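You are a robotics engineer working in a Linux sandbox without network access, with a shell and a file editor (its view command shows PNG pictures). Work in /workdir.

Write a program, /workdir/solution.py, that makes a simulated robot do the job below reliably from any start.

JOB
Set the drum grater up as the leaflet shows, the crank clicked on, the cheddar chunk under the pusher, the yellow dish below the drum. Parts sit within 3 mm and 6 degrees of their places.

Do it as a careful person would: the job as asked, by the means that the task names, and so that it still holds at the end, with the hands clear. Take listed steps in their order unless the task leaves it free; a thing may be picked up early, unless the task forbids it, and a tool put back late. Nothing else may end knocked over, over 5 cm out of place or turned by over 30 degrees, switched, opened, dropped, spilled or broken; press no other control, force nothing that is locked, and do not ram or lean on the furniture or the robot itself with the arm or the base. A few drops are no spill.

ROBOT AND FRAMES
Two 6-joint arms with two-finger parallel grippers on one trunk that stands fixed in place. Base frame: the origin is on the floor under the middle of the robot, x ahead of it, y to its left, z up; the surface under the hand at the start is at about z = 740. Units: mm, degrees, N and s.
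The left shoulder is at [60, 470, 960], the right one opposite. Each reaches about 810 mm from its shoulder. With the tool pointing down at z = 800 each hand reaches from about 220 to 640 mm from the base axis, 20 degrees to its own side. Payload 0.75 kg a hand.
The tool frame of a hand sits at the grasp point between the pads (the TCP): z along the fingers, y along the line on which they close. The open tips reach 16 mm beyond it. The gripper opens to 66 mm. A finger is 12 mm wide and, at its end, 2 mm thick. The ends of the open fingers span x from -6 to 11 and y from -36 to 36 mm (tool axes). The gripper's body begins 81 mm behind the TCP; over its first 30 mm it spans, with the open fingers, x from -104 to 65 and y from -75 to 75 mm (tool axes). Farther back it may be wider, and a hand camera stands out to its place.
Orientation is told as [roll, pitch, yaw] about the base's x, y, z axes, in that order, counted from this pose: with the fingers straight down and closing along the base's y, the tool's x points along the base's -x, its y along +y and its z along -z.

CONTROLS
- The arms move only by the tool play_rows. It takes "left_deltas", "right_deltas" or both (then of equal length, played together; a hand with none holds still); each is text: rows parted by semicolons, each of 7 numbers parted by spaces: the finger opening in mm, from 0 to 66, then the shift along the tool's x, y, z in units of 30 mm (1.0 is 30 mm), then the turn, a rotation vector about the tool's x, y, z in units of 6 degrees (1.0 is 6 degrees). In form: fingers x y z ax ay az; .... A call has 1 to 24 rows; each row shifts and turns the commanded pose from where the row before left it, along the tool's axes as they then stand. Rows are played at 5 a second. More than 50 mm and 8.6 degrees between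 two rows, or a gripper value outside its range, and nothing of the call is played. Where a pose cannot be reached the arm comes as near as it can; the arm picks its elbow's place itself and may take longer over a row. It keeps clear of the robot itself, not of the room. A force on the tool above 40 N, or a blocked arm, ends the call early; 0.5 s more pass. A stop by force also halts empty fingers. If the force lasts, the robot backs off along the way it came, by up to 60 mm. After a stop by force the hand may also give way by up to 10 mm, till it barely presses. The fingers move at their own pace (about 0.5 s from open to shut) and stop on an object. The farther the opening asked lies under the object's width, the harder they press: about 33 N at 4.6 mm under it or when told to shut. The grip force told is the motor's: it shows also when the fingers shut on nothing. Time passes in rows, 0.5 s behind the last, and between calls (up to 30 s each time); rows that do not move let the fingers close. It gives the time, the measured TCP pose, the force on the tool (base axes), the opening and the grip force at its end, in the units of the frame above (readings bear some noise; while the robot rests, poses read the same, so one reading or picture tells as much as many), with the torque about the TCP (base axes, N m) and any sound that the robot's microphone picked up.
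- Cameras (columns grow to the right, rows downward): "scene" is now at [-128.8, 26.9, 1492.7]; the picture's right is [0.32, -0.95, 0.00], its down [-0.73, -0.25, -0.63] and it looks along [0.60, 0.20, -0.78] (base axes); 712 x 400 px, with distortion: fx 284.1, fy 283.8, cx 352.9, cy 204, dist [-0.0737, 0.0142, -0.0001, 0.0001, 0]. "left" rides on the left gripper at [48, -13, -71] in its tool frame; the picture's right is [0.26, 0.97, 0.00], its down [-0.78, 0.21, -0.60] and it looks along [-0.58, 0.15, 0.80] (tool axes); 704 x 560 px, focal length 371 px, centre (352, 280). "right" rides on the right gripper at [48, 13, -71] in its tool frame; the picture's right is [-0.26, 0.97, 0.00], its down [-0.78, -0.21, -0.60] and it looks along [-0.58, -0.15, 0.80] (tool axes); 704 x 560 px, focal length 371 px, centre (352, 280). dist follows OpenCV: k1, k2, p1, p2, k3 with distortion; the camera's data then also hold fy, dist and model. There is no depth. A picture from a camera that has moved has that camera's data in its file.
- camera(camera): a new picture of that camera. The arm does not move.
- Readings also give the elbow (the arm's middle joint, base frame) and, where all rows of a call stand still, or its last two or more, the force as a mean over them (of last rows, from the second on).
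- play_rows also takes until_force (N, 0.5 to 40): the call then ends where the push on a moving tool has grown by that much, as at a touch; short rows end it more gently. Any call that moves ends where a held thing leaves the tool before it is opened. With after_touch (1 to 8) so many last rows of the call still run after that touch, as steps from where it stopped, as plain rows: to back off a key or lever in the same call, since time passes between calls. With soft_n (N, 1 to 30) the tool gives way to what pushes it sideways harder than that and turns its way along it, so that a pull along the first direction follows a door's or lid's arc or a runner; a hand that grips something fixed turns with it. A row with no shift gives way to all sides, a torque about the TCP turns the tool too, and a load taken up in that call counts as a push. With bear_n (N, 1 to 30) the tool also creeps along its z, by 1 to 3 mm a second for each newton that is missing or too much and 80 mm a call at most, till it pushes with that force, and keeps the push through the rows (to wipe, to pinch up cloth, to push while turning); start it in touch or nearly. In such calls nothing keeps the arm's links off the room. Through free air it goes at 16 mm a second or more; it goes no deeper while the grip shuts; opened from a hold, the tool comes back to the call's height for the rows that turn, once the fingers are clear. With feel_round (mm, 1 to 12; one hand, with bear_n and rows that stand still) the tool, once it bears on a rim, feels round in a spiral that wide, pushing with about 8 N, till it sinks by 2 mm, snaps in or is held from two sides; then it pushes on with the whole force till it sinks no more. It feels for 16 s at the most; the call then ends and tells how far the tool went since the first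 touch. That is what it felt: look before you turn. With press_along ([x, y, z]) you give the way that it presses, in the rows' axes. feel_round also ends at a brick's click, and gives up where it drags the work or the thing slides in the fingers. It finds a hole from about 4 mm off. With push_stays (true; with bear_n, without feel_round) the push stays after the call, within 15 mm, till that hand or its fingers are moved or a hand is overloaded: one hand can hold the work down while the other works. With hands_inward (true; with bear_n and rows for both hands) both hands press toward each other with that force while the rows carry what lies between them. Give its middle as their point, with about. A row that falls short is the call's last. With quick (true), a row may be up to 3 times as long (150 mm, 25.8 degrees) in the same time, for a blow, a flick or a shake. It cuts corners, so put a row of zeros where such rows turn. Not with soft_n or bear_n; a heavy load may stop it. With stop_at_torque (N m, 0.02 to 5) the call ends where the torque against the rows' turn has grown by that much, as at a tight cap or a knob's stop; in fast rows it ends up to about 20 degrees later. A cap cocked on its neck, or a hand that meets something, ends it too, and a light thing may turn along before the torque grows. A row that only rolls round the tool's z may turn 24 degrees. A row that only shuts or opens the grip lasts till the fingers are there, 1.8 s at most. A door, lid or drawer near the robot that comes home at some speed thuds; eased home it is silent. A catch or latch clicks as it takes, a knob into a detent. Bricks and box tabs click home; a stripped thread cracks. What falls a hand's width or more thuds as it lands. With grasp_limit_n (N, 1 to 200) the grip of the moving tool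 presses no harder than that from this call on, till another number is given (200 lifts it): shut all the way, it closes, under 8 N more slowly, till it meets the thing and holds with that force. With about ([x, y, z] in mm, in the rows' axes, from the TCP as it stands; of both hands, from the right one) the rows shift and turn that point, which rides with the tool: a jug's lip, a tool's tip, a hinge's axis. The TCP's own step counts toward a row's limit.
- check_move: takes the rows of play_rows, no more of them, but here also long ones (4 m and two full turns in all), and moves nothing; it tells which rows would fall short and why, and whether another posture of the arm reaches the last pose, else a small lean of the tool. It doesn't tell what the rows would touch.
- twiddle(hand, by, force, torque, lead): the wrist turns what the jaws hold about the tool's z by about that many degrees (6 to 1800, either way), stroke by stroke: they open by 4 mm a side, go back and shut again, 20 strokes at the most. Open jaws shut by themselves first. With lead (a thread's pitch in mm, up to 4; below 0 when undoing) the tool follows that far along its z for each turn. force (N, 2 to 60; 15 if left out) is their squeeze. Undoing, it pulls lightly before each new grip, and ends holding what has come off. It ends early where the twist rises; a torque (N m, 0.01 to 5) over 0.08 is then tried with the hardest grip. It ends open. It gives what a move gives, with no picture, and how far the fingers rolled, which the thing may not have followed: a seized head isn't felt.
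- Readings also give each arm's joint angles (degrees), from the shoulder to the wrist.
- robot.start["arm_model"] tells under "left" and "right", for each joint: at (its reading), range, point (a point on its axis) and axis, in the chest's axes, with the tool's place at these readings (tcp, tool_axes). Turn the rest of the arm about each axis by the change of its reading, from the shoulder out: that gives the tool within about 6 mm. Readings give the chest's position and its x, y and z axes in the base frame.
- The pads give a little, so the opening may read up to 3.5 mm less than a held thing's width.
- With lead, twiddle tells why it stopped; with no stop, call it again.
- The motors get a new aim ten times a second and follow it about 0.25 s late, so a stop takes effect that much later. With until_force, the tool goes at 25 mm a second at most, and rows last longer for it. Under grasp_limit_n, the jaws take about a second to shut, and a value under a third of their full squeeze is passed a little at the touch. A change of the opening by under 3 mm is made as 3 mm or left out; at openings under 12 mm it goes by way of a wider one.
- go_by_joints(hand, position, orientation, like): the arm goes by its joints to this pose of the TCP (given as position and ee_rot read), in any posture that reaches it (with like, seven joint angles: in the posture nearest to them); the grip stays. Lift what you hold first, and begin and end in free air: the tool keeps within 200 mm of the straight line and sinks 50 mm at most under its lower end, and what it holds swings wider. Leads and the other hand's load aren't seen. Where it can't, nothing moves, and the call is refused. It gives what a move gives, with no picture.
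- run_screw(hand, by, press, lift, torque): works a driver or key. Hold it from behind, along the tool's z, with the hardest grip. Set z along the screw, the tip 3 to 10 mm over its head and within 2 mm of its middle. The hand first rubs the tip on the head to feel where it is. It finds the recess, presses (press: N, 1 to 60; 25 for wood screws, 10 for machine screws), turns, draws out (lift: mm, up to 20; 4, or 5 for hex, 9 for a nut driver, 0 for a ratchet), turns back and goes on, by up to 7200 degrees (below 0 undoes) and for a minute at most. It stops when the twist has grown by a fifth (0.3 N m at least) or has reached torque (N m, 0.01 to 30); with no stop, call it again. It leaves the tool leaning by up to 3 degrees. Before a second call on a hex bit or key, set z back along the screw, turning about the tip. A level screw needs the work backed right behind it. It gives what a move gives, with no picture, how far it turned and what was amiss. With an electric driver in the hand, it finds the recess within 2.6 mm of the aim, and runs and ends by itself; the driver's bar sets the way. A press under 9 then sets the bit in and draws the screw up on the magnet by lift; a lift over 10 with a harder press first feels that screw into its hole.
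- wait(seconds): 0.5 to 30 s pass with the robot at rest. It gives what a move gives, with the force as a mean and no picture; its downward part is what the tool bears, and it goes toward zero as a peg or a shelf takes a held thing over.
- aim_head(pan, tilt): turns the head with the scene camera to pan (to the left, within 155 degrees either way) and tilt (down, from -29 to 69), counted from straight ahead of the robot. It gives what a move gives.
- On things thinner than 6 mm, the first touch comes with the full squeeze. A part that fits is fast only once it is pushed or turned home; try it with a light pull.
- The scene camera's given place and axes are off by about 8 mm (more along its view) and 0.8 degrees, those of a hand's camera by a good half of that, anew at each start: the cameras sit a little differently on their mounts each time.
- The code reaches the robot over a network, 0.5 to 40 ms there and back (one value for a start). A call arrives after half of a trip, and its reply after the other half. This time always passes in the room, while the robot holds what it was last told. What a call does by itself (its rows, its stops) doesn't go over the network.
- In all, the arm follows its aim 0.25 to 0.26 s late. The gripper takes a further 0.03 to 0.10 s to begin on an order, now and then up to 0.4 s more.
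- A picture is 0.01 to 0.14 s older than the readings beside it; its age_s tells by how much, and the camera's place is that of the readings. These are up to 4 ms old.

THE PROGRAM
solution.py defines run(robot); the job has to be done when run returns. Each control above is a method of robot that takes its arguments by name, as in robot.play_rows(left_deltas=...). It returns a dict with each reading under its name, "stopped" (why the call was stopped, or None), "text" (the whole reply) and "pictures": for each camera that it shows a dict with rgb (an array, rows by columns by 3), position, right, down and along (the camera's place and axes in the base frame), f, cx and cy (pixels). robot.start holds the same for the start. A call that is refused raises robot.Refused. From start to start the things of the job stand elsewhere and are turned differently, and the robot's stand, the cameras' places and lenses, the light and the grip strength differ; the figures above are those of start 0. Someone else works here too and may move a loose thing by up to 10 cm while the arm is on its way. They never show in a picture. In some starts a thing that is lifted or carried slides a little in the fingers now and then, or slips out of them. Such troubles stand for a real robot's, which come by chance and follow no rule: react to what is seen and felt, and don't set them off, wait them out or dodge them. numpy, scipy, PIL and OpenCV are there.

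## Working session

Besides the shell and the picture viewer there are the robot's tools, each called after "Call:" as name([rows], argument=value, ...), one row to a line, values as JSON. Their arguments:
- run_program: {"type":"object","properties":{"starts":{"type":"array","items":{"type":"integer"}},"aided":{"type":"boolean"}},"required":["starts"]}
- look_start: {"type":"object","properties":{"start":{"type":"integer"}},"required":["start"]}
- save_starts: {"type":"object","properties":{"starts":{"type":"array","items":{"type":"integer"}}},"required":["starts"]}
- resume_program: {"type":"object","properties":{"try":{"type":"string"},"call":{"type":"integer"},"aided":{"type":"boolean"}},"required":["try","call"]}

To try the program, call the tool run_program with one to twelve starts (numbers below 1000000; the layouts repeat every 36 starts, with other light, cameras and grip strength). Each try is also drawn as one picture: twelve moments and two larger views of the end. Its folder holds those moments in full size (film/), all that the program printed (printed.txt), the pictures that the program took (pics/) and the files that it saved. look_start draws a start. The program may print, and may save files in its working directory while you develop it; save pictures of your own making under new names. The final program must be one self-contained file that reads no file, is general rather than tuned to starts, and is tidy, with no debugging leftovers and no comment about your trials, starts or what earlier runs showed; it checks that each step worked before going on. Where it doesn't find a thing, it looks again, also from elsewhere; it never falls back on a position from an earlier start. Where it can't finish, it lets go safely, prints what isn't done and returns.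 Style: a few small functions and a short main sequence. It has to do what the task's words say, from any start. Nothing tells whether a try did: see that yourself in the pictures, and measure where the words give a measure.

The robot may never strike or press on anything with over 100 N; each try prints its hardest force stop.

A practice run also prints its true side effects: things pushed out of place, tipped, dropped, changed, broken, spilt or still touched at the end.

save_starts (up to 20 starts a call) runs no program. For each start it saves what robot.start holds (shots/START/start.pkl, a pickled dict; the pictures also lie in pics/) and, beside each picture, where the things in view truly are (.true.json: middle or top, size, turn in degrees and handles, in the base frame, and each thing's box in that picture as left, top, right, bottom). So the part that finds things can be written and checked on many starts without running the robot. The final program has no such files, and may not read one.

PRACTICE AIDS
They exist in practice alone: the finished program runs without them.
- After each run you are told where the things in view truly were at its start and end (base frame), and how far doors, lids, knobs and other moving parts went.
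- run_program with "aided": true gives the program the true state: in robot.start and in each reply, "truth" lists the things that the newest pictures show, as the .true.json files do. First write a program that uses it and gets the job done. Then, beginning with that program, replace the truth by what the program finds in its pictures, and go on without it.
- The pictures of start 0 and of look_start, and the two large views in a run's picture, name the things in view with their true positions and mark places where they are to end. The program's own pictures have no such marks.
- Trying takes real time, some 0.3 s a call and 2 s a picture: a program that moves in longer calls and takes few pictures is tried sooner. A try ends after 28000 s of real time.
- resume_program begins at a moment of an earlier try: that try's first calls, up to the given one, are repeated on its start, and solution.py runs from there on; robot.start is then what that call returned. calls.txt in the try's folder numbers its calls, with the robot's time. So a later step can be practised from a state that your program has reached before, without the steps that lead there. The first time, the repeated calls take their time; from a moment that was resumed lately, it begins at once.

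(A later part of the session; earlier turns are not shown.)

View /workdir/v/a.png

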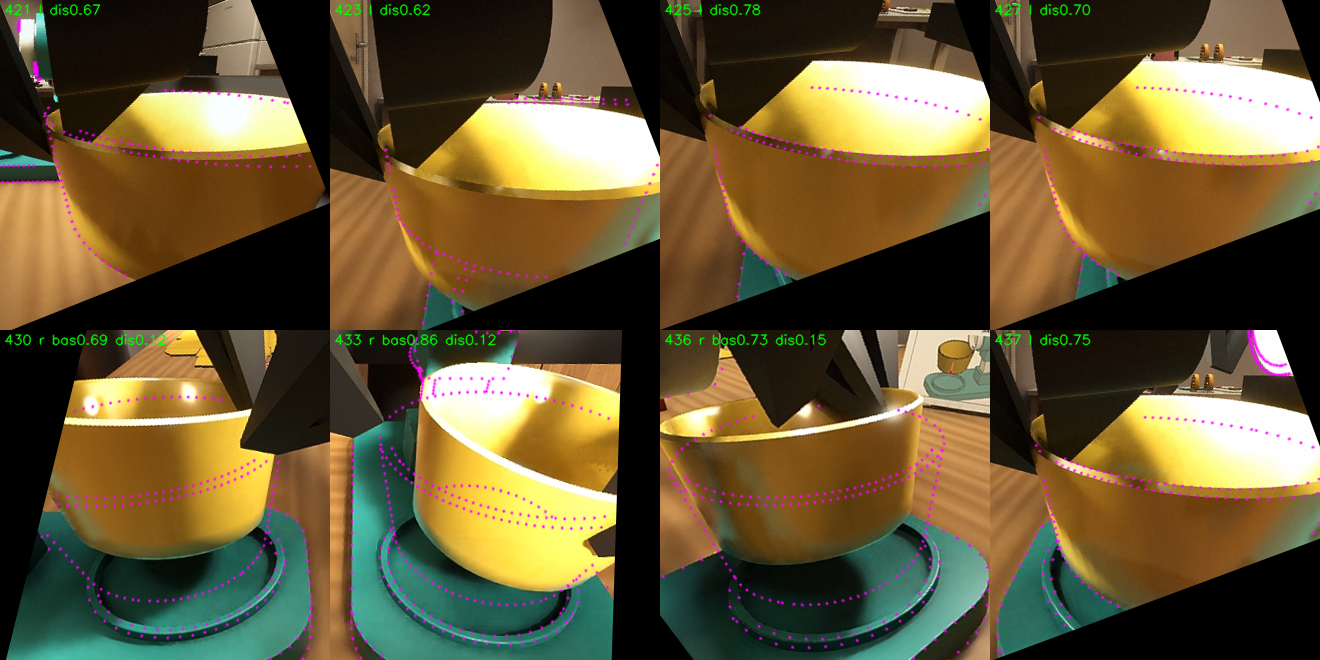

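```bash
cd /workdir && wc -l src/*.py && cat src/k_skills.py
```

```text
   154 src/a_geometry.py
    97 src/b_shapes.py
   159 src/c_parts.py
    93 src/d_belief.py
   151 src/e_vision.py
   233 src/f_world.py
   294 src/g_finding.py
   287 src/h_plan.py
   109 src/i_rig.py
    43 src/j_survey.py
   258 src/k_skills.py
   148 src/l_site.py
   169 src/m_steps.py
    39 src/z_main.py
  2234 total
# --------------------------------------------------------------------------------------------------------------- skills

GRIP = {"cheddar": 4}
SEEN = 0.45


def look(rig, camera, *first):
    """Takes a picture and fits all parts to it; gives the quality of each fit."""
    picture = rig.picture(camera)
    return {name: rig.world.track(name, picture) for name in dict.fromkeys([*first, *rig.world.parts])}


def watch(rig, side, points, *names, unlike=(), sweep=()):
    """Looks at some points with a free hand, from other sides too, till it has made out the named parts."""
    unlike, missing = list(unlike), set(names)
    rig.arms[side].opening = OPEN
    for _ in range(3):
        rig.travel(side, viewpoint(rig.world, side, points, 150, unlike, sweep))
        fits = look(rig, side, *names)
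        missing -= {name for name in names if (fits[name] or 0) >= SEEN}
        if not missing:
            return
        unlike.append(rig.world.sight(side, points))
    raise Trouble(f"cannot make out the {' and the '.join(missing)}")


def inspect(rig, name, points, unlike):
    """Looks closely at the points that tell a part's look-alike poses apart, till one of these leads clearly."""
    world, pictures, unlike = rig.world, [], list(unlike)
    body = name if name in world.loose else "housing"
    side = "left" if 4 * points[:, 1].mean() > 3 * world.points(body, 100)[:, 1].mean() else "right"
    park(rig, other(side))
    for _ in range(3):
        watch(rig, side, points, body, unlike=unlike)
        pictures.append(rig.newest)
        if world.read_turn(name, pictures) > 15:
            break
        unlike.append(world.sight(side, points))
    for picture in world.replay(pictures):
        world.track(name, picture)


def pinch(rig, name, side, grasp, force=None):
    """Comes at a part and shuts the fingers on it."""
    world = rig.world
    rig.arms[side].opening, rig.last_pinch = grasp.opening, [(name, grasp.pose)]
    rig.travel(side, world.joints_for(side, world.pose(name) @ grasp.pose @ shift(z=-STANDOFF)))
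    if name in world.loose:
        world.set_down(name, within=4)
    for distance in (22, 8):
        quality = look(rig, side, name)[name]
        if quality is not None and quality < SEEN - 0.05:
            raise Trouble(f"the {name} is not where it was")
        rig.grasps[side] = grasp
        rig.slide(side, world.pose(name) @ grasp.pose @ shift(z=-distance))
    rig.settle(side, world.pose(name) @ grasp.pose, 1.5, 3)
    rig.grip(side, 0, grasp_limit_n=force or GRIP.get(name, 200))
    if not -6 < world.gaps[side] - grasp.width < 3 + 0.5 * abs(grasp.skew):
        raise Trouble(f"the fingers missed the {name}")


def withdraw(rig, side):
    rig.grip(side, rig.grasps.pop(side).opening)
    rig.slide(side, rig.world.pose(side) @ shift(z=-STANDOFF))


def check_hold(rig, side):
    """Finds out how a part now sits in the fingers; gives whether that is still much as before."""
    world, name = rig.world, rig.world.held_by(side)
    if world.gaps[side] < rig.grasps[side].width / 3:
        world.forget(name)
        raise Trouble(f"the {name} slipped out")
    before, picture = world.pose(side, name) @ PADS, rig.picture(side)
    best, least = None, SEEN
    for slide in (1, 4, 8, 8):
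        trial = deepcopy(world)
        trial.loosen(name, [slide, 0.2, slide, 0.5, 2.5 * slide, 0.5], world.pose(side) @ PADS)
        quality = trial.track(name, picture)
        if quality is None and slide == 1:
            return True
        if (quality or 0) > least:
            best, least = trial, quality + 0.08
        if least > 0.9:
            break
    if best is None:
        raise Trouble(f"cannot see how the {name} sits in the fingers")
    world.adopt(best)
    return max(apart(world.pose(side, name) @ PADS, before)) < 5


def pick(rig, name, side, grasp):
    """Takes a part up; gives whether it sits in the fingers as planned."""
    world, lift = rig.world, rig.world.way_out(name)
    park(rig, other(side))
    rig.clicked = False
    pinch(rig, name, side, grasp)
    world.take(name, side, grasp)
    rig.slide(side, shift(*lift) @ world.pose(side))
    return check_hold(rig, side) and not grasp.skew


def carry(rig, side, pose):
    """Brings the held part to a pose; gives whether it has stayed put in the fingers."""
    if other(side) not in rig.grasps:
        park(rig, other(side))
    rig.travel(side, rig.world.joints_for(side, rig.world.tool_for(side, pose)))
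    return check_hold(rig, side)


def put_down(rig, side, pose):
    world, name = rig.world, rig.world.held_by(side)
    if not carry(rig, side, shift(*UP) @ pose):
        raise Trouble(f"the {name} slid in the fingers")
    rig.slide(side, world.tool_for(side, shift(z=7) @ pose))
    rig.slide(side, world.tool_for(side, shift(z=-1) @ pose), 3, free=False)
    world.set_down(name)
    withdraw(rig, side)
    look(rig, side, name)


def set_aside(rig, name, ghosts):
    """Puts a part, held or not, where it is out of the way and easy to take."""
    move = plan_aside(rig.world, name, ghosts, rig.held(name))
    if not rig.held(name) and not pick(rig, name, move.side, move.grasp):
        move = plan_aside(rig.world, name, ghosts, rig.held(name))
    put_down(rig, move.side, move.pose)


def fetch(rig, name, sides=SIDES):
    """Brings a part before its seat with one of these hands, taking it anew on the table as often as needed."""
    world, seat = rig.world, SEATS[name]
    poses = seat_poses(name, seat)
    for _ in range(8):
        host, held = world.pose(seat.host), rig.held(name)
        off = apart((host @ poses)[:, None], stack_on(world.pose("base"))[name] @ SYMMETRIES[name])[1].min(1)
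        costs = np.minimum(off / 5, 2) + np.array([[0 if side in sides else np.inf] for side in SIDES])
        move = plan_transfer(world, name, host @ poses, host[:3, :3] @ seat.entry, costs, held)
        if not held and not pick(rig, name, move.side, move.grasp):
            continue
        if move.index >= len(poses):
            put_down(rig, move.side, move.pose)
        elif carry(rig, move.side, world.pose(seat.host) @ shift(*seat.entry) @ poses[move.index]):
            return Fitting(rig, name, move.side, replace(seat, pose=poses[move.index]))
    raise Trouble(f"cannot get a good hold of the {name}")


@dataclass
class Fitting:
    """A part in a hand, on its way into its seat; as its backing, the other hand may hold the host against it."""
    rig: Rig
    name: str
    side: str
    seat: Seat
    backing: "Fitting" = None

    def detour(self, gap):
        """The cheddar leans on the round drum, so the chute first goes over its top and then takes that along to the middle."""
        world = self.rig.world
        if self.name != "chute" or not world.sits("cheddar"):
            return 0
        top = (world.pose("cheddar", "housing") @ shift(z=42))[:3, 3]
        return np.multiply.outer(np.interp(gap, [13.5, 17], [0, 1]), top * [1, 1, 0])

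    def tool(self, gap, aside=0):
        """Where the tool is when the part is that far out of its seat."""
        world, seat = self.rig.world, self.seat
        offsets = np.multiply.outer(gap, seat.out) + aside + self.detour(gap)
        return world.tool_for(self.side, world.pose(seat.host) @ shift(*offsets.T) @ seat.pose)

    def gap(self):
        return (self.rig.world.pose(self.name, self.seat.host) - self.seat.pose)[:3, 3] @ self.seat.out

    def mouth(self):
        """Points on the part and on its host where the two are nearest."""
        ours, theirs = (self.rig.world.points(name, 1500) for name in (self.name, self.seat.host))
        distances = cdist(ours, theirs)
        return np.r_[ours[np.argsort(distances.min(1))[:60]], theirs[np.argsort(distances.min(0))[:60]]]

    def line_up(self):
        """Holds the part just short of its seat and looks at both with both hands."""
        rig, names = self.rig, (self.seat.host, self.name)
        rig.slide(self.side, self.tool(self.seat.depth + 9))
        points, home = self.mouth(), self.tool(0)
        watch(rig, other(self.side), points, *names, unlike=[rig.world.sight(self.side, points)],
              sweep=[home, home @ shift(z=-STANDOFF)])
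        look(rig, self.side, *names)

    def row(self, q, push, aside=0, relax=False):
        """The row to a posture in which the hand pushes the part's leading end toward its seat, and aside."""
        world, seat = self.rig.world, self.seat
        force = world.pose(seat.host)[:3, :3] @ (aside - np.multiply(push, seat.out))
        tip = world.pose(self.name, self.side) @ shift(z=110 * (self.name == "drum"))
        return self.rig.arms[self.side].row(q, relax, torques(q, force, tip[:3, 3]))

    def brace(self, pushes):
        return [self.row(self.rig.arms[self.side].goal, push, relax=True) for push in pushes]

    def stroke(self, end, force):
        """Moves the part in to this gap; with a force, it also presses on and feels round in a spiral."""
        spread = np.r_[np.zeros(4), np.linspace(0.2, 1, 16 if force else 0), np.zeros(3)]
        rows = np.arange(len(spread))
        phase, pushes = RANDOM.uniform(0, 7) + 1.1 * rows, force * np.interp(rows, [2, 6, 21, 22], [0, 1, 1, 0.4])
        spiral = np.c_[np.cos(phase), np.sin(phase), 0 * phase] @ self.seat.pose[:3, :3].T * spread[:, None]
        path = self.rig.world.joints_for(self.side, self.tool(np.interp(rows, [-1, 3], [self.gap(), end]), 2.5 * spiral))
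        lines = {self.side: list(map(self.row, path, pushes, 0.25 * force * spiral, rows == rows[-1]))}
        if self.backing:
            lines[self.backing.side] = self.backing.brace(pushes * (rows < rows[-1]))
        self.rig.play(lines)

    def work_in(self):
        """Goes in stroke by stroke till the part is home or stuck; gives the gap that is left."""
        rig, depth, stalls = self.rig, self.seat.depth, 0
        rig.slide(self.side, self.tool(depth + 2.5), 2.5)
        rig.settle(self.side, self.tool(depth + 2.5), 1, 3)
        while (before := self.gap()) > (2 if stalls else 1) and stalls < 3 and not rig.clicked:
            self.stroke(max(before - 5, -1), (0, 2.5, 5)[stalls])
            gained = before - self.gap()
            stalls = 0 if gained > 3 else stalls + (gained < 1.2 or not stalls)
        check_hold(rig, self.side)
        return self.gap()

    def draw_out(self):
        self.rig.slide(self.side, self.tool(self.seat.depth + 9), 3, free=False)
        self.rig.world.shake()

    def insert(self, within=2.5):
        """Works the part in; where it catches, draws it out and takes a new look."""
        rig, helper = self.rig, other(self.side)
        for attempt in range(8):
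            if attempt % 2 or (attempt and self.backing):
                for camera in (helper, self.side):
                    look(rig, camera, self.seat.host, self.name)
            elif attempt:
                self.line_up()
            if self.work_in() < within or rig.clicked:
                return
            self.draw_out()
        raise Trouble(f"the {self.name} does not go in")

    def let_go(self):
        self.rig.world.shake()
        self.rig.world.seat(self.name, self.seat if len(self.seat.spins) > 1 else SEATS[self.name])
        withdraw(self.rig, self.side)


def check_seat(rig, name, side):
    """Sees, with the other hand and with the one that has let it go, that a part sits in its seat."""
    world, host = rig.world, SEATS[name].host
    world.loosen(name, [0, 0, 4, 0, 0, 0])
    fits = [look(rig, camera, host, name)[name] or 0 for camera in (other(side), side)]
    if max(fits) < SEEN + 0.1 or not world.sits(name):
        world.loosen(name, [0, 0, 2, 0, 0, 0])
        watch(rig, side, world.points(name, 100), host, name, unlike=[world.pose(name)[:3, 2]] * 3)
    if not world.sits(name):
        raise Trouble(f"the {name} does not sit right")
    world.hold_to(name, host, world.nearest_seat(name).pose, 2 * np.array(SEATS[name].play))
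```

```bash
cd /workdir && cat src/m_steps.py src/z_main.py
```

```text
# ---------------------------------------------------------------------------------------------------------------- steps

HANGING = SEATS["drum"].pose @ SEATS["crank"].pose


def fit(rig, name):
    fitting = fetch(rig, name)
    fitting.line_up()
    fitting.insert(within=4.5 if name == "dish" else 2.5)
    fitting.let_go()
    check_seat(rig, name, fitting.side)


def fit_housing(rig, name):
    """Makes sure which end of the housing is the open one, and sets it on the column."""
    housing = rig.world.pose(name)
    ends = placed(housing, grid([-41, 41], np.arange(-18, 19, 6), np.arange(37, 74, 6)))
    inspect(rig, name, ends, housing[:3, 1:3].T)
    fit(rig, name)


def read_shaft(rig):
    drum = rig.world.pose("drum")
    inspect(rig, "drum", placed(drum, grid([-5, 0, 5], [-5, 0, 5], [111])), drum[:3, :2].T)


def fit_drum(rig, name):
    """Sees how the square shaft stands, so that the crank can hang down, and slides the drum in."""
    read_shaft(rig)
    fit(rig, name)


def hold_drum(rig, busy):
    """Pinches the drum's rim with the hand that is not busy."""
    world, grasps = rig.world, grasps_of("drum")
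    move = plan_guide(world, "drum", grasps[grasps.seats], world.pose("drum")[None, None], np.zeros(1), busy)
    seat = world.nearest_seat("drum")
    pinch(rig, "drum", move.side, move.grasp)
    world.take("drum", move.side, move.grasp)
    world.shake()
    world.hold_to("drum", "housing", seat.pose, [0.5, 0.5, 2, 0.5, 0.5, 5])
    look(rig, move.side, "drum")
    return Fitting(rig, "drum", move.side, seat)


def press_together(rig, *fittings):
    """Presses the crank and the drum toward each other, harder and harder, till the crank clicks."""
    force = 2
    while not rig.clicked and force < 42:
        force += 5
        rig.play({fitting.side: fitting.brace(force + np.array([-3, -1, 0, 0, 0])) for fitting in fittings})
    rig.play({fitting.side: fitting.brace(np.linspace(force, 0, 6)) for fitting in fittings})
    if not rig.clicked:
        raise Trouble("the crank did not click")


def crank_angle(world):
    """How far the crank is from hanging straight down."""
    turned = inv(HANGING) @ world.pose("crank", "housing")
    return np.degrees(np.arctan2(turned[1, 0], turned[0, 0]))


def turn_drum(rig, angle):
    world, grasps = rig.world, grasps_of("drum")
    turns = turn(z=np.linspace(0, angle, 6))
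    move = plan_guide(world, "drum", grasps[grasps.seats], (world.pose("drum") @ turns)[None], np.zeros(1))
    park(rig, other(move.side))
    pinch(rig, "drum", move.side, move.grasp, 12)
    drum = world.pose("drum")
    tools = drum @ turns @ inv(drum) @ world.pose(move.side)
    rig.follow(move.side, world.joints_for(move.side, tools))
    world.move("drum", turn(z=log6(inv(drum) @ world.pose(move.side) @ inv(tools[0]) @ drum)[5]))
    world.shake()
    withdraw(rig, move.side)


def hang_crank(rig):
    """The crank swings down by its weight; where it has stopped short, a hand turns the drum the rest of the way."""
    for _ in range(4):
        hanging = rig.world.pose("housing") @ HANGING
        inspect(rig, "crank", placed(hanging, grid([0, 35, 70], [-15, 15], [10, 30])), hanging[:3, :2].T)
        if abs(crank_angle(rig.world)) < 3:
            return
        turn_drum(rig, -np.clip(crank_angle(rig.world), -25, 25))


def click_crank(rig, name):
    """Sets the crank on the drum's shaft and presses it home against the other hand."""
    read_shaft(rig)
    crank = fetch(rig, name, [shaft_side(rig.world.pose("base"))])
    crank.line_up()
    crank.backing = hold_drum(rig, crank.side)
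    look(rig, crank.side, "housing", "drum", name)
    crank.insert(within=6)
    press_together(rig, crank, crank.backing)
    crank.let_go()
    crank.backing.let_go()
    hang_crank(rig)


def fit_chute(rig, name):
    """Sees how the cheddar leans, and sets the chute over it."""
    world = rig.world
    world.loosen("cheddar", SEATS["cheddar"].play)
    watch(rig, shaft_side(world.pose("base")), world.points("cheddar", 100), "housing", unlike=world.pose("housing")[:3, 1:3].T)
    fit(rig, name)


STEPS = {"housing": fit_housing, "drum": fit_drum, "crank": click_crank, "chute": fit_chute}


def empty_hand(rig, side):
    """Lets go of what a hand holds: in its seat if it is home, else on the table."""
    world, name = rig.world, rig.world.held_by(side)
    if name is None:
        return withdraw(rig, side)
    if name == "base":
        return release_base(rig, side)
    with suppress(Trouble):
        check_hold(rig, side)
    if world.held_by(side) is None:
        return withdraw(rig, side)
    fitting = Fitting(rig, name, side, world.nearest_seat(name))
    if apart(fitting.tool(fitting.gap()), world.pose(side))[0] < 10:
        if rig.clicked or (name != "crank" and fitting.gap() < 2.5):
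            return fitting.let_go()
        if fitting.gap() < fitting.seat.depth + 9:
            fitting.draw_out()
    set_aside(rig, name, stack_on(world.pose("base")).items())


def empty_hands(rig):
    for side in sorted(rig.grasps, key=lambda side: rig.world.held_by(side) != "drum"):
        empty_hand(rig, side)
        park(rig, side)


def clear_for(rig, name, moved):
    """Sets aside a part that may keep the hands from taking the named one or bringing it to its seat; gives its name."""
    world, stack = rig.world, stack_on(rig.world.pose("base"))
    free = first_grasps(world, name, Obstacles(world, [name]), None)[1].min() < np.inf
    places = [MIDDLE, stack[name][:3, 3]] if free else [world.points(name, 50).mean(0)]
    return make_room(rig, stack.items(), neighbours(world, places, [name, *moved]) + [name] * (name in world.loose))


def finished(world):
    return not world.undone and abs(crank_angle(world)) < 4.5


def assemble(rig):
    """Takes the leaflet's steps that are left, in their order."""
    world, moved = rig.world, []
    if not world.undone:
        return hang_crank(rig)
    for _ in range(24):
        if not world.undone:
            return
        name = world.undone[0]
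        try:
            STEPS.get(name, fit)(rig, name)
            moved = []
        except Stuck:
            if rig.grasps:
                empty_hands(rig)
            elif not world.sits(name):
                moved.append(clear_for(rig, name, moved))
    raise Trouble("the steps do not come to an end")


# ----------------------------------------------------------------------------------------------------------------- main

MISHAPS = (Trouble, ValueError, LookupError)


def give_up(rig):
    """Lets go of whatever the hands hold, takes them clear and tells what is not done."""
    for side in SIDES:
        with suppress(*MISHAPS):
            if side in rig.grasps:
                empty_hand(rig, side)
            park(rig, side)
    print("Not done:", ", ".join(rig.world.undone) or "the crank does not hang straight down")


def set_up_grater(rig):
    """Looks the table over and does what is left to do, till a look shows the job done; gives whether it did."""
    for _ in range(16):
        try:
            empty_hands(rig)
            survey(rig)
            if finished(rig.world):
                return True
            if not rig.world.sits("column"):
                prepare(rig)
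            assemble(rig)
        except MISHAPS as mishap:
            print(f"Looking again: {mishap}.")
            rig.world.failed_grasps += rig.last_pinch
            rig.last_pinch = []
    return False


def run(robot):
    rig = Rig(robot)
    for side in SIDES:
        rig.world.calibrate_mount(side, rig.picture(side, robot.start["pictures"][side]))
    if not set_up_grater(rig):
        give_up(rig)
```

```bash
cd /workdir && cat src/a_geometry.py src/b_shapes.py src/c_parts.py
```

```text
"""Assembles the drum grater in the leaflet's order.

The parts are found by fitting their shapes to the pictures. One Kalman filter holds their poses together with the errors
of the arms and cameras, so that every picture also calibrates the robot. Lengths are in mm, angles in degrees.
"""
from contextlib import suppress
from copy import deepcopy
from dataclasses import dataclass, field, replace
from functools import cache, cached_property

import cv2
import numpy as np
from numpy.linalg import inv, norm, solve
from scipy.ndimage import distance_transform_edt
from scipy.spatial import ConvexHull, cKDTree
from scipy.spatial.distance import cdist
from scipy.spatial.transform import Rotation

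TABLE = 740.0
OPEN = 66.0
SIDES = {"left": 1, "right": -1}
RANDOM = np.random.default_rng(0)


class Trouble(Exception):
    """A step did not go as planned."""


class Stuck(Trouble):
    """No plan was found for a step."""


# ---------------------------------------------------------------------------------------------------------------- poses

def se3(twist):
    """Pose from a shift and a rotation vector; like the helpers below, it also takes arrays of them."""
    twist = np.asarray(twist, float)
    flat = twist.reshape(-1, 6)
    poses = np.tile(np.eye(4), (len(flat), 1, 1))
    poses[:, :3, :3] = Rotation.from_rotvec(flat[:, 3:], degrees=True).as_matrix()
    poses[:, :3, 3] = flat[:, :3]
    return poses.reshape(twist.shape[:-1] + (4, 4))


def log6(pose):
    turns = Rotation.from_matrix(pose[..., :3, :3].reshape(-1, 3, 3)).as_rotvec(degrees=True)
    return np.concatenate([pose[..., :3, 3], turns.reshape(pose.shape[:-2] + (3,))], -1)


def shift(x=0, y=0, z=0):
    return se3(np.stack(np.broadcast_arrays(x, y, z, 0, 0, 0), -1))


def turn(x=0, y=0, z=0):
    return se3(np.stack(np.broadcast_arrays(0, 0, 0, x, y, z), -1))


def axes(x, y, z, origin=(0, 0, 0)):
    """Pose with the given axes."""
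    pose = shift(*origin)
    pose[:3, :3] = Rotation.from_matrix(np.column_stack([x, y, z])).as_matrix()
    return pose


def placed(pose, points):
    return points @ np.swapaxes(pose[..., :3, :3], -1, -2) + pose[..., None, :3, 3]


def unit(vectors):
    return vectors / (norm(vectors, axis=-1, keepdims=True) + 1e-12)


def grid(xs, ys, zs):
    return np.stack(np.meshgrid(xs, ys, zs, indexing="ij"), -1).reshape(-1, 3).astype(float)


def adjoint(pose):
    """Carries a small twist out of the pose's frame."""
    rotation = pose[:3, :3]
    return np.block([[rotation, np.cross(np.eye(3), np.radians(pose[:3, 3])) @ rotation], [np.zeros((3, 3)), rotation]])


def between(start, end, shares):
    """Poses at these shares of the straight way from start to end."""
    return start @ se3(np.multiply.outer(shares, log6(inv(start) @ end)))


def apart(a, b):
    """Distance and angle between poses."""
    twist = log6(inv(a) @ b)
    return norm(twist[..., :3], axis=-1), norm(twist[..., 3:], axis=-1)


# ----------------------------------------------------------------------------------------------------------- kinematics

SHOULDERS = {side: shift(60, 470 * sign, 960) for side, sign in SIDES.items()}
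LINKS = np.array([shift(), shift(), shift(60, 0, 300) @ turn(y=-90), shift(300), shift(), shift()])
JOINT_AXES = np.eye(6)[[5, 4, 4, 3, 4, 3]]
FLANGE = shift(200) @ turn(y=90)
JOINT_LIMITS = np.array([[-120, -80, 18, -160, 10, -171], [120, 74, 170, 160, 122, 171]])
MOUNTS = {side: axes([0.2558 * s, 0.9667, 0], [-0.7757, 0.2051 * s, -0.5968], [-0.5769, 0.1529 * s, 0.8024],
                     [48, -12.7 * s, -71]) for side, s in SIDES.items()}


def joint_steps(q):
    """Pose of each link in the one before it."""
    return LINKS @ se3(np.asarray(q)[..., None] * JOINT_AXES)


def link_poses(q):
    """Poses of the six links in the shoulder's frame."""
    poses = joint_steps(q)
    for joint in range(1, 6):
        poses[..., joint, :, :] = poses[..., joint - 1, :, :] @ poses[..., joint, :, :]
    return poses


def forward(q):
    return link_poses(q)[..., 5, :, :] @ FLANGE


def inverse(tool):
    """Joint angles for a tool pose in the shoulder's frame; out of reach, the elbow comes out past its limit."""
    hand = tool @ inv(FLANGE)
    x, y, z = np.moveaxis(hand[..., :3, 3], -1, 0)
    upper, fore = np.hypot(60, 300), 300
    span = np.clip(norm(hand[..., :3, 3], axis=-1), 30, upper + fore - 1e-3)
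    waist, rise = np.degrees(np.arctan2(y, x)), np.degrees(np.arctan2(z, np.hypot(x, y)))
    lift = np.degrees(np.arccos((upper ** 2 + span ** 2 - fore ** 2) / (2 * upper * span)))
    pitch = np.degrees(np.arccos((fore ** 2 + span ** 2 - upper ** 2) / (2 * fore * span))) - rise
    shoulder = np.degrees(np.arctan2(300, 60)) - rise - lift
    w = turn(y=-pitch) @ turn(z=-waist) @ hand
    wrist = np.degrees([np.arctan2(w[..., 1, 0], -w[..., 2, 0]), np.arccos(np.clip(w[..., 0, 0], -1, 1)),
                        np.arctan2(w[..., 0, 1], w[..., 0, 2])])
    return np.stack([waist, shoulder, pitch + 90 - shoulder, *wrist], -1)


def joint_room(q):
    """Degrees left to the nearest joint limit."""
    return np.minimum(q - JOINT_LIMITS[0], JOINT_LIMITS[1] - q).min(-1)


def torques(q, force, point):
    """Torque about each joint from a force at a point that is given in the tool's frame."""
    links = link_poses(q)
    joint_axes = np.einsum("jab,jb->ja", links[:, :3, :3], JOINT_AXES[:, 3:])
    return np.cross(joint_axes, placed(links[5] @ FLANGE, np.array([point])) - links[:, :3, 3]) @ force


def borne(q):
    """What the joints have to be told to bear the hand's weight at these angles."""
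    return q + torques(q, [0, 0, 1], [-10, 0, -130]) * [0, 0.0028, 0.0019, 0.0083, 0.0034, 0.012]


# --------------------------------------------------------------------------------------------------------------- shapes

def skin(rings):
    """Triangles that join each ring of corners to the next."""
    a, b = rings, np.roll(rings, -1, 1)
    return np.concatenate([np.stack([a[:-1], b[:-1], b[1:]], 2), np.stack([a[:-1], b[1:], a[1:]], 2)]).reshape(-1, 3, 3)


def loft(sections, pose=np.eye(4), steps=4):
    """Solid whose sections are rounded boxes: half length, half width, corner radius, height."""
    angle = np.concatenate([np.linspace(quarter, quarter + 1, steps) for quarter in range(4)]) * np.pi / 2
    sx, sy = np.repeat([1, -1, -1, 1], steps), np.repeat([1, 1, -1, -1], steps)
    rings = [np.c_[sx * (x - r) + r * np.cos(angle), sy * (y - r) + r * np.sin(angle), 0 * angle + z]
             for x, y, r, z in sections]
    return skin(placed(pose, np.array(rings)))


def lathe(profile, pose=np.eye(4), steps=9):
    return loft([(r, r, r, z) for r, z in profile], pose, steps)


def block(x, y, r, bottom, top, pose=np.eye(4), steps=4):
    return loft([(0, 0, 0, bottom), (x, y, r, bottom), (x, y, r, top), (0, 0, 0, top)], pose, steps)


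class Shape:
    """Coloured solids, with the edges between their faces and points spread over their surface."""

    def __init__(self, *solids):
        faces = np.concatenate([triangles for _, triangles in solids])
        owner = np.repeat(np.arange(len(solids)), [len(triangles) for _, triangles in solids])
        normals = np.cross(faces[:, 1] - faces[:, 0], faces[:, 2] - faces[:, 0])
        keep = norm(normals, axis=1) > 1e-4
        self.faces, self.normals, self.owner = faces[keep], unit(normals[keep]), owner[keep]
        self.colours = np.array([colour for colour, _ in solids])[self.owner]
        self.corners = np.unique(self.faces.reshape(-1, 3).round(3), axis=0)
        self.centre = (self.corners.min(0) + self.corners.max(0)) / 2
        self.radius = norm(self.corners - self.centre, axis=1).max()

    @cached_property
    def edges(self):
        """Both ends of each edge, the two faces that meet there, and whether they make a crease."""
        sides = {(owner, *face[k], *face[k - 2]): index
                 for index, (owner, face) in enumerate(zip(self.owner, self.faces.round(3).tolist())) for k in range(3)}
        pairs = [(key[1:], (index, sides.get((key[0], *key[4:], *key[1:4]), index))) for key, index in sides.items()]
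        ends, faces = np.array([p[0] for p in pairs]).reshape(-1, 2, 3), np.array([p[1] for p in pairs])
        flatness = (self.normals[faces[:, 0]] * self.normals[faces[:, 1]]).sum(1)
        keep = (faces[:, 0] < faces[:, 1]) & (flatness < 0.9999)
        return ends[keep], faces[keep], flatness[keep] < 0.8

    @cached_property
    def surface(self):
        """Points about 3 mm apart, and the face that each lies on."""
        points, owners = [], []
        for index, face in enumerate(self.faces):
            shares = np.linspace(0, 1, int(norm(face - face[[1, 2, 0]], axis=1).max() / 2.5) + 2)
            u, v = (grid[np.add.outer(shares, shares) <= 1.001] for grid in np.meshgrid(shares, shares))
            points.append(np.c_[u, v, 1 - u - v] @ face)
            owners.append(np.full(len(u), index))
        points, owners = np.concatenate(points), np.concatenate(owners)
        order = RANDOM.permutation(len(points))
        keep = RANDOM.permutation(order[np.unique(np.floor(points[order] / 3), axis=0, return_index=True)[1]])
        return points[keep], owners[keep]


def fingers(gap, margin=0.0):
    """The two fingers in the tool's frame."""
    sections = np.array([(-25, 22, 6.4, 36, -68), (-25, 21.8, 6.4, 30, -50), (-14.4, 15.5, 3.45, 17.6, -20),
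                         (-1.7, 8.25, 0, 1.73, 16.2)]) + margin * np.array([-1, 1, -1, 1, 1])
    rings = np.array([[[x1, y0, z], [x1, y1, z], [x0, y1, z], [x0, y0, z]] for x0, x1, y0, y1, z in sections])
    finger = skin(np.concatenate([rings[:1, [0] * 4], rings, rings[-1:, [0] * 4]])) + [0, gap / 2, 0]
    return Shape(("black", finger), ("black", (finger * [1, -1, 1])[:, ::-1]))


FINGER_BALLS = np.array([(x, y, z, r) for xs, y, z, r in [
    ((0.5, 6), 1, 14.5, 1.8), ((-1, 7), 2.6, 8, 2.8), ((-3, 7), 5.2, 0, 4.2), ((-5, 7.5), 7.8, -10, 5.8),
    ((-7.5, 8.5), 11, -22, 7.8), ((-10, 9), 15, -37, 10.3), ((-13, 11), 19, -55, 13), ((-10, 10), 20, -73, 13)] for x in xs])
PALM_BALLS = np.array([(0, y, -98, 25) for y in (-56, -28, 0, 28, 56)] + [(0, 0, z, 36) for z in (-130, -165, -200)]
                      + [(-78, 0, -122, 35), (-45, 0, -130, 27), (48, -12, -88, 21), (48, 12, -88, 21)], float)
BALL_RADII = np.r_[FINGER_BALLS[:, 3], FINGER_BALLS[:, 3], PALM_BALLS[:, 3], [33] * 6, [45] * 5]


def hand_balls(gap):
    """Centres of balls that fill the hand, in the tool's frame."""
    finger = FINGER_BALLS[:, :3] + np.multiply.outer(gap, [0, 0.5, 0])[..., None, :]
    palm = np.broadcast_to(PALM_BALLS[:, :3], finger.shape[:-2] + (len(PALM_BALLS), 3))
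    return np.concatenate([finger, finger * [1, -1, 1], palm], -2)


def arm_balls(q, gap):
    """Centres of balls that fill the hand and the arm, in the shoulder's frame."""
    links = link_poses(q)
    return np.concatenate([placed(links[..., 5, :, :] @ FLANGE, hand_balls(gap)),
                           placed(links[..., 2, :, :], np.outer(np.arange(6), [50, 0, 0])),
                           placed(links[..., 1, :, :], np.outer(np.arange(1, 6), [0, 0, 58]))], -2)


# ---------------------------------------------------------------------------------------------------------------- parts

SHAPES = {
    "base": Shape(
        ("teal", block(100, 52, 29.8, 0, 15.8, steps=7)),
        ("teal", lathe([(40, 15.8), (40, 19), (36.6, 19), (36.6, 15.8)], shift(-50))),
        ("teal", loft([(22.1, 20.2, 3.6, 15.8), (22.1, 20.2, 3.6, 40), (15.2, 13.2, 0, 40), (15.2, 13.2, 0, 15.8)],
                      shift(40)))),
    "housing": Shape(
        ("teal", lathe([(28.4, -40), (32.9, -40), (32.9, 40), (8.4, 40), (8.4, 36), (28.4, 36), (28.4, -40)],
                       shift(z=55) @ turn(y=90))),
        ("teal", loft([(24.8, 20.8, 2.7, 77), (24.8, 20.8, 2.7, 101), (20.9, 16.8, 0, 101), (20.9, 16.8, 0, 77)])),
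        ("teal", loft([(0, 0, 0, 21), (15.3, 13.3, 0, 21), (15.3, 13.3, 0, 0), (20.8, 19, 2.6, 0), (20.8, 19, 2.6, 31)]))),
    "dish": Shape(("yellow", lathe([(0, 0), (32.7, 0), (34.8, 2.2), (43.2, 42), (42.2, 42.8), (41.3, 43), (40.5, 42.7),
                                    (39.9, 41.9), (32.6, 4.5), (0, 4.5)], steps=10))),
    "drum": Shape(
        ("white", lathe([(25, 14.8), (25, 0), (27.8, 0), (27.8, 14.8), (25, 14.8)])),
        ("steel", lathe([(25, 84.2), (25, 14.8), (27.8, 14.8), (27.8, 84.2)])),
        ("white", lathe([(0, 84.2), (27.9, 84.2), (27.9, 88.8), (26.2, 90.4), (0, 90.4)])),
        ("white", lathe([(7.4, 90.4), (7.4, 95.9), (0, 95.9)], steps=5)),
        ("white", loft([(4.7, 4.7, 0, 95.9), (4.7, 4.7, 0, 109), (3.8, 3.8, 0, 110), (0, 0, 0, 110)]))),
    "crank": Shape(
        ("white", loft([(0, 0, 0, 15), (5.4, 5.4, 0, 15), (5.4, 5.4, 0, 0), (12.1, 12.1, 8, 0), (12.1, 12.1, 8, 18.9),
                        (0, 0, 0, 18.9)], steps=5)),
        ("white", block(36.75, 9.1, 8.5, 0, 9, shift(41.75), steps=5)),
        ("teal", lathe([(8.35, 9), (11.4, 40.3), (8.1, 46), (0, 46)], shift(68.2), steps=6))),
    "cheddar": Shape(("orange", block(18.4, 14.2, 0, 0, 42))),
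    "pusher": Shape(("white", block(20.2, 16.05, 0, 0, 56.2)), ("white", block(26, 22, 7.35, 56.2, 66))),
    "column": Shape(("white", loft([(0, 0, 0, 0), (14, 12, 0, 0), (15, 13, 0, 1), (15, 13, 0, 74), (14, 12, 0, 75),
                                    (0, 0, 0, 75)]))),
    "chute": Shape(("clear", loft([(25.55, 21.7, 0, 0), (28.5, 24.5, 3, 0), (28.5, 24.5, 3, 11.8), (24.4, 20.4, 2.7, 11.8),
                                   (24.4, 20.4, 2.7, 60), (21.2, 17.2, 0, 60), (21.2, 17.2, 0, 12.1),
                                   (25.55, 21.7, 0, 12.1), (25.55, 21.7, 0, 0)]))),
    "leaflet": Shape(("white", block(210, 0.6, 0, 0, 305, shift(z=0.3) @ turn(x=-30))),
                     ("white", block(210, 95, 0, 0, 1, shift(y=98)))),
}


@dataclass
class Pinch:
    """A place to grip: the pads' frame, the width, how far the tips reach beyond, and whether it will do for seating."""
    frame: np.ndarray
    width: float
    tip: float
    cost: float = 0.0
    seats: bool = True


def box_pinches(x, y, heights, tip, cost=0.0, seats=True):
    """Pinches across both widths of a box."""
    return [Pinch(shift(z=z) @ turn(z=angle), width, tip, cost, seats) for z in heights for angle, width in ((90, x), (0, y))]


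def round_pinches(frame, width, tip, cost=0.0, seats=True):
    return [Pinch(frame @ turn(z=angle), width, tip, cost, seats) for angle in range(0, 180, 15)]


PINCHES = {
    "base": [Pinch(shift(40, 0, 34) @ turn(z=90), 44.3, 9), Pinch(shift(40, 0, 34), 40.3, 9),
             *(Pinch(shift(-50) @ turn(z=angle) @ shift(0, 38.3, 22), 3.4, 2, 12) for angle in range(0, 360, 15))],
    "column": box_pinches(30, 26, [18, 37.5, 57], 12) + box_pinches(30, 26, [8, 67], 5, 2, False),
    "housing": box_pinches(49.7, 41.6, [96], 7)[:1] + box_pinches(49.7, 41.6, [93], 9)[1:] + box_pinches(41.7, 38, [10], 8, 1),
    "drum": round_pinches(shift(z=4), 55.6, 6, 1) + [pinch for z in (30, 50, 68)
                                                      for pinch in round_pinches(shift(z=z), 55.6, 9, seats=False)],
    "crank": [Pinch(shift(z=15) @ turn(z=90), 24.2, 6), Pinch(shift(z=12), 24.2, 8),
              *(Pinch(shift(x, y, width / 2) @ turn(x=90), width, 6, cost, False)
                for x, y, width, cost in [(34, 0, 9, 0), (34, -3, 9, 1), (34, 3, 9, 1), (0, -5, 18.9, 1), (0, 5, 18.9, 1)]),
              *round_pinches(shift(68.2, 0, 34), 22, 7, 0.5, False)],
    "cheddar": box_pinches(38, 30, [9, 21, 33], 9),
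    "chute": box_pinches(48.9, 40.9, [30, 46], 12),
    "pusher": box_pinches(52, 44, [61], 7) + box_pinches(40.4, 32.1, [22, 42], 10, 0.3),
    "dish": [Pinch(turn(z=angle) @ shift(0, 39.7, 33) @ turn(x=-11.5), 4, 9) for angle in range(0, 360, 20)],
}


def box_turns(height=None):
    """The turns that leave a box as it was; given its height, also those that swap its ends."""
    turns = turn(z=[0, 180])
    return turns if height is None else np.r_[turns, turns @ shift(z=height) @ turn(x=180)]


SYMMETRIES = {"base": turn(z=[0]), "housing": turn(z=[0]), "crank": turn(z=[0]), "column": box_turns(75),
              "cheddar": box_turns(42), "chute": box_turns(), "pusher": box_turns(), "drum": turn(z=[0, 90, 180, 270]),
              "dish": turn(z=np.arange(0, 360, 20)), "leaflet": turn(z=[0])}
LOOKALIKES = {"housing": turn(z=[0, 180]), "drum": turn(z=np.arange(-42, 48, 6)), "crank": turn(z=np.arange(0, 360, 5))}


@dataclass
class Seat:
    """Where a part belongs in its host, how far it is guided on its way there, and how much play it then has.

    It comes from the direction out, and counts as home within the slack: along that direction and in all.
    """
    host: str
    pose: np.ndarray
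    depth: float
    play: tuple
    out: tuple = (0, 0, 1)
    aside: tuple = (0, 0, 0)
    spins: tuple = (0,)
    slack: tuple = (2.5, 3.5)

    @property
    def entry(self):
        """The offset from the seat at which the free way ends."""
        return np.multiply(self.out, self.depth + 25) + self.aside


SEATS = {
    "column": Seat("base", shift(40, 0, 16), 24, (0.15, 0.15, 0.2, 0.4, 0.4, 0.4)),
    "housing": Seat("column", shift(z=55), 20, (0.2, 0.2, 0.3, 0.6, 0.6, 0.6)),
    "drum": Seat("housing", shift(-54.4, 0, 55) @ turn(y=90), 76, (0.4, 0.4, 0.8, 0.4, 0.4, 3), out=(-1, 0, 0),
                 spins=tuple(range(0, 90, 15))),
    "crank": Seat("drum", shift(z=96), 14, (0.3, 0.3, 0.5, 1, 1, 3), spins=(0, 90, 180, 270)),
    "cheddar": Seat("housing", shift(z=83), 18, (1, 1.3, 0.8, 6, 2, 2), slack=(4, 5)),
    "chute": Seat("housing", shift(z=89), 36, (0.4, 0.4, 0.3, 0.4, 0.4, 1)),
    "pusher": Seat("chute", shift(z=36), 24, (0.6, 0.6, 1, 1.2, 1.2, 1.2)),
    "dish": Seat("base", shift(-50, 0, 15.8), 3.5, (2, 2, 0.5, 1, 1, 3), aside=(-25, 0, 0)),
}


def seat_poses(name, seat):
    """All poses in which a part sits right in its host."""
    return (seat.pose @ turn(z=seat.spins)[:, None] @ SYMMETRIES[name]).reshape(-1, 4, 4)


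def stack_on(base):
    """The poses of all parts of the finished grater."""
    poses = {"base": base}
    for name, seat in SEATS.items():
        poses[name] = poses[seat.host] @ seat.pose
    return poses


def grounded(name, pose):
    """The pose, shifted so that the part's middle is over the origin and its lowest point at height zero."""
    x, y, _ = placed(pose, SHAPES[name].centre[None])[0]
    return shift(-x, -y, -placed(pose, SHAPES[name].corners)[:, 2].min()) @ pose


@cache
def rests_of(name):
    """Grounded poses in which a part lies still on a level top; the one on its foot comes first."""
    shape, found = SHAPES[name], []
    corners = shape.corners - shape.surface[0].mean(0)
    for down in np.unique(ConvexHull(corners).equations[:, :3].round(4), axis=0):
        pose = np.eye(4)
        pose[:3, :3] = Rotation.align_vectors([0, 0, -1], down)[0].as_matrix()
        feet = placed(pose, corners)
        height = -feet[:, 2].min()
        margin = -ConvexHull(feet[feet[:, 2] < 0.3 - height, :2], qhull_options="QJ").equations[:, 2].max()
        found.append((margin / height + 100 * (down[2] < -0.999), down, grounded(name, pose)))
    rests = []
    for steadiness, down, pose in sorted(found, key=lambda entry: -entry[0]):
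        if steadiness > 0.09 and all((SYMMETRIES[name][:, :3, :3] @ down @ rest[2, :3]).min() > -0.7 for rest in rests):
            rests.append(pose)
    return np.array(rests)
```

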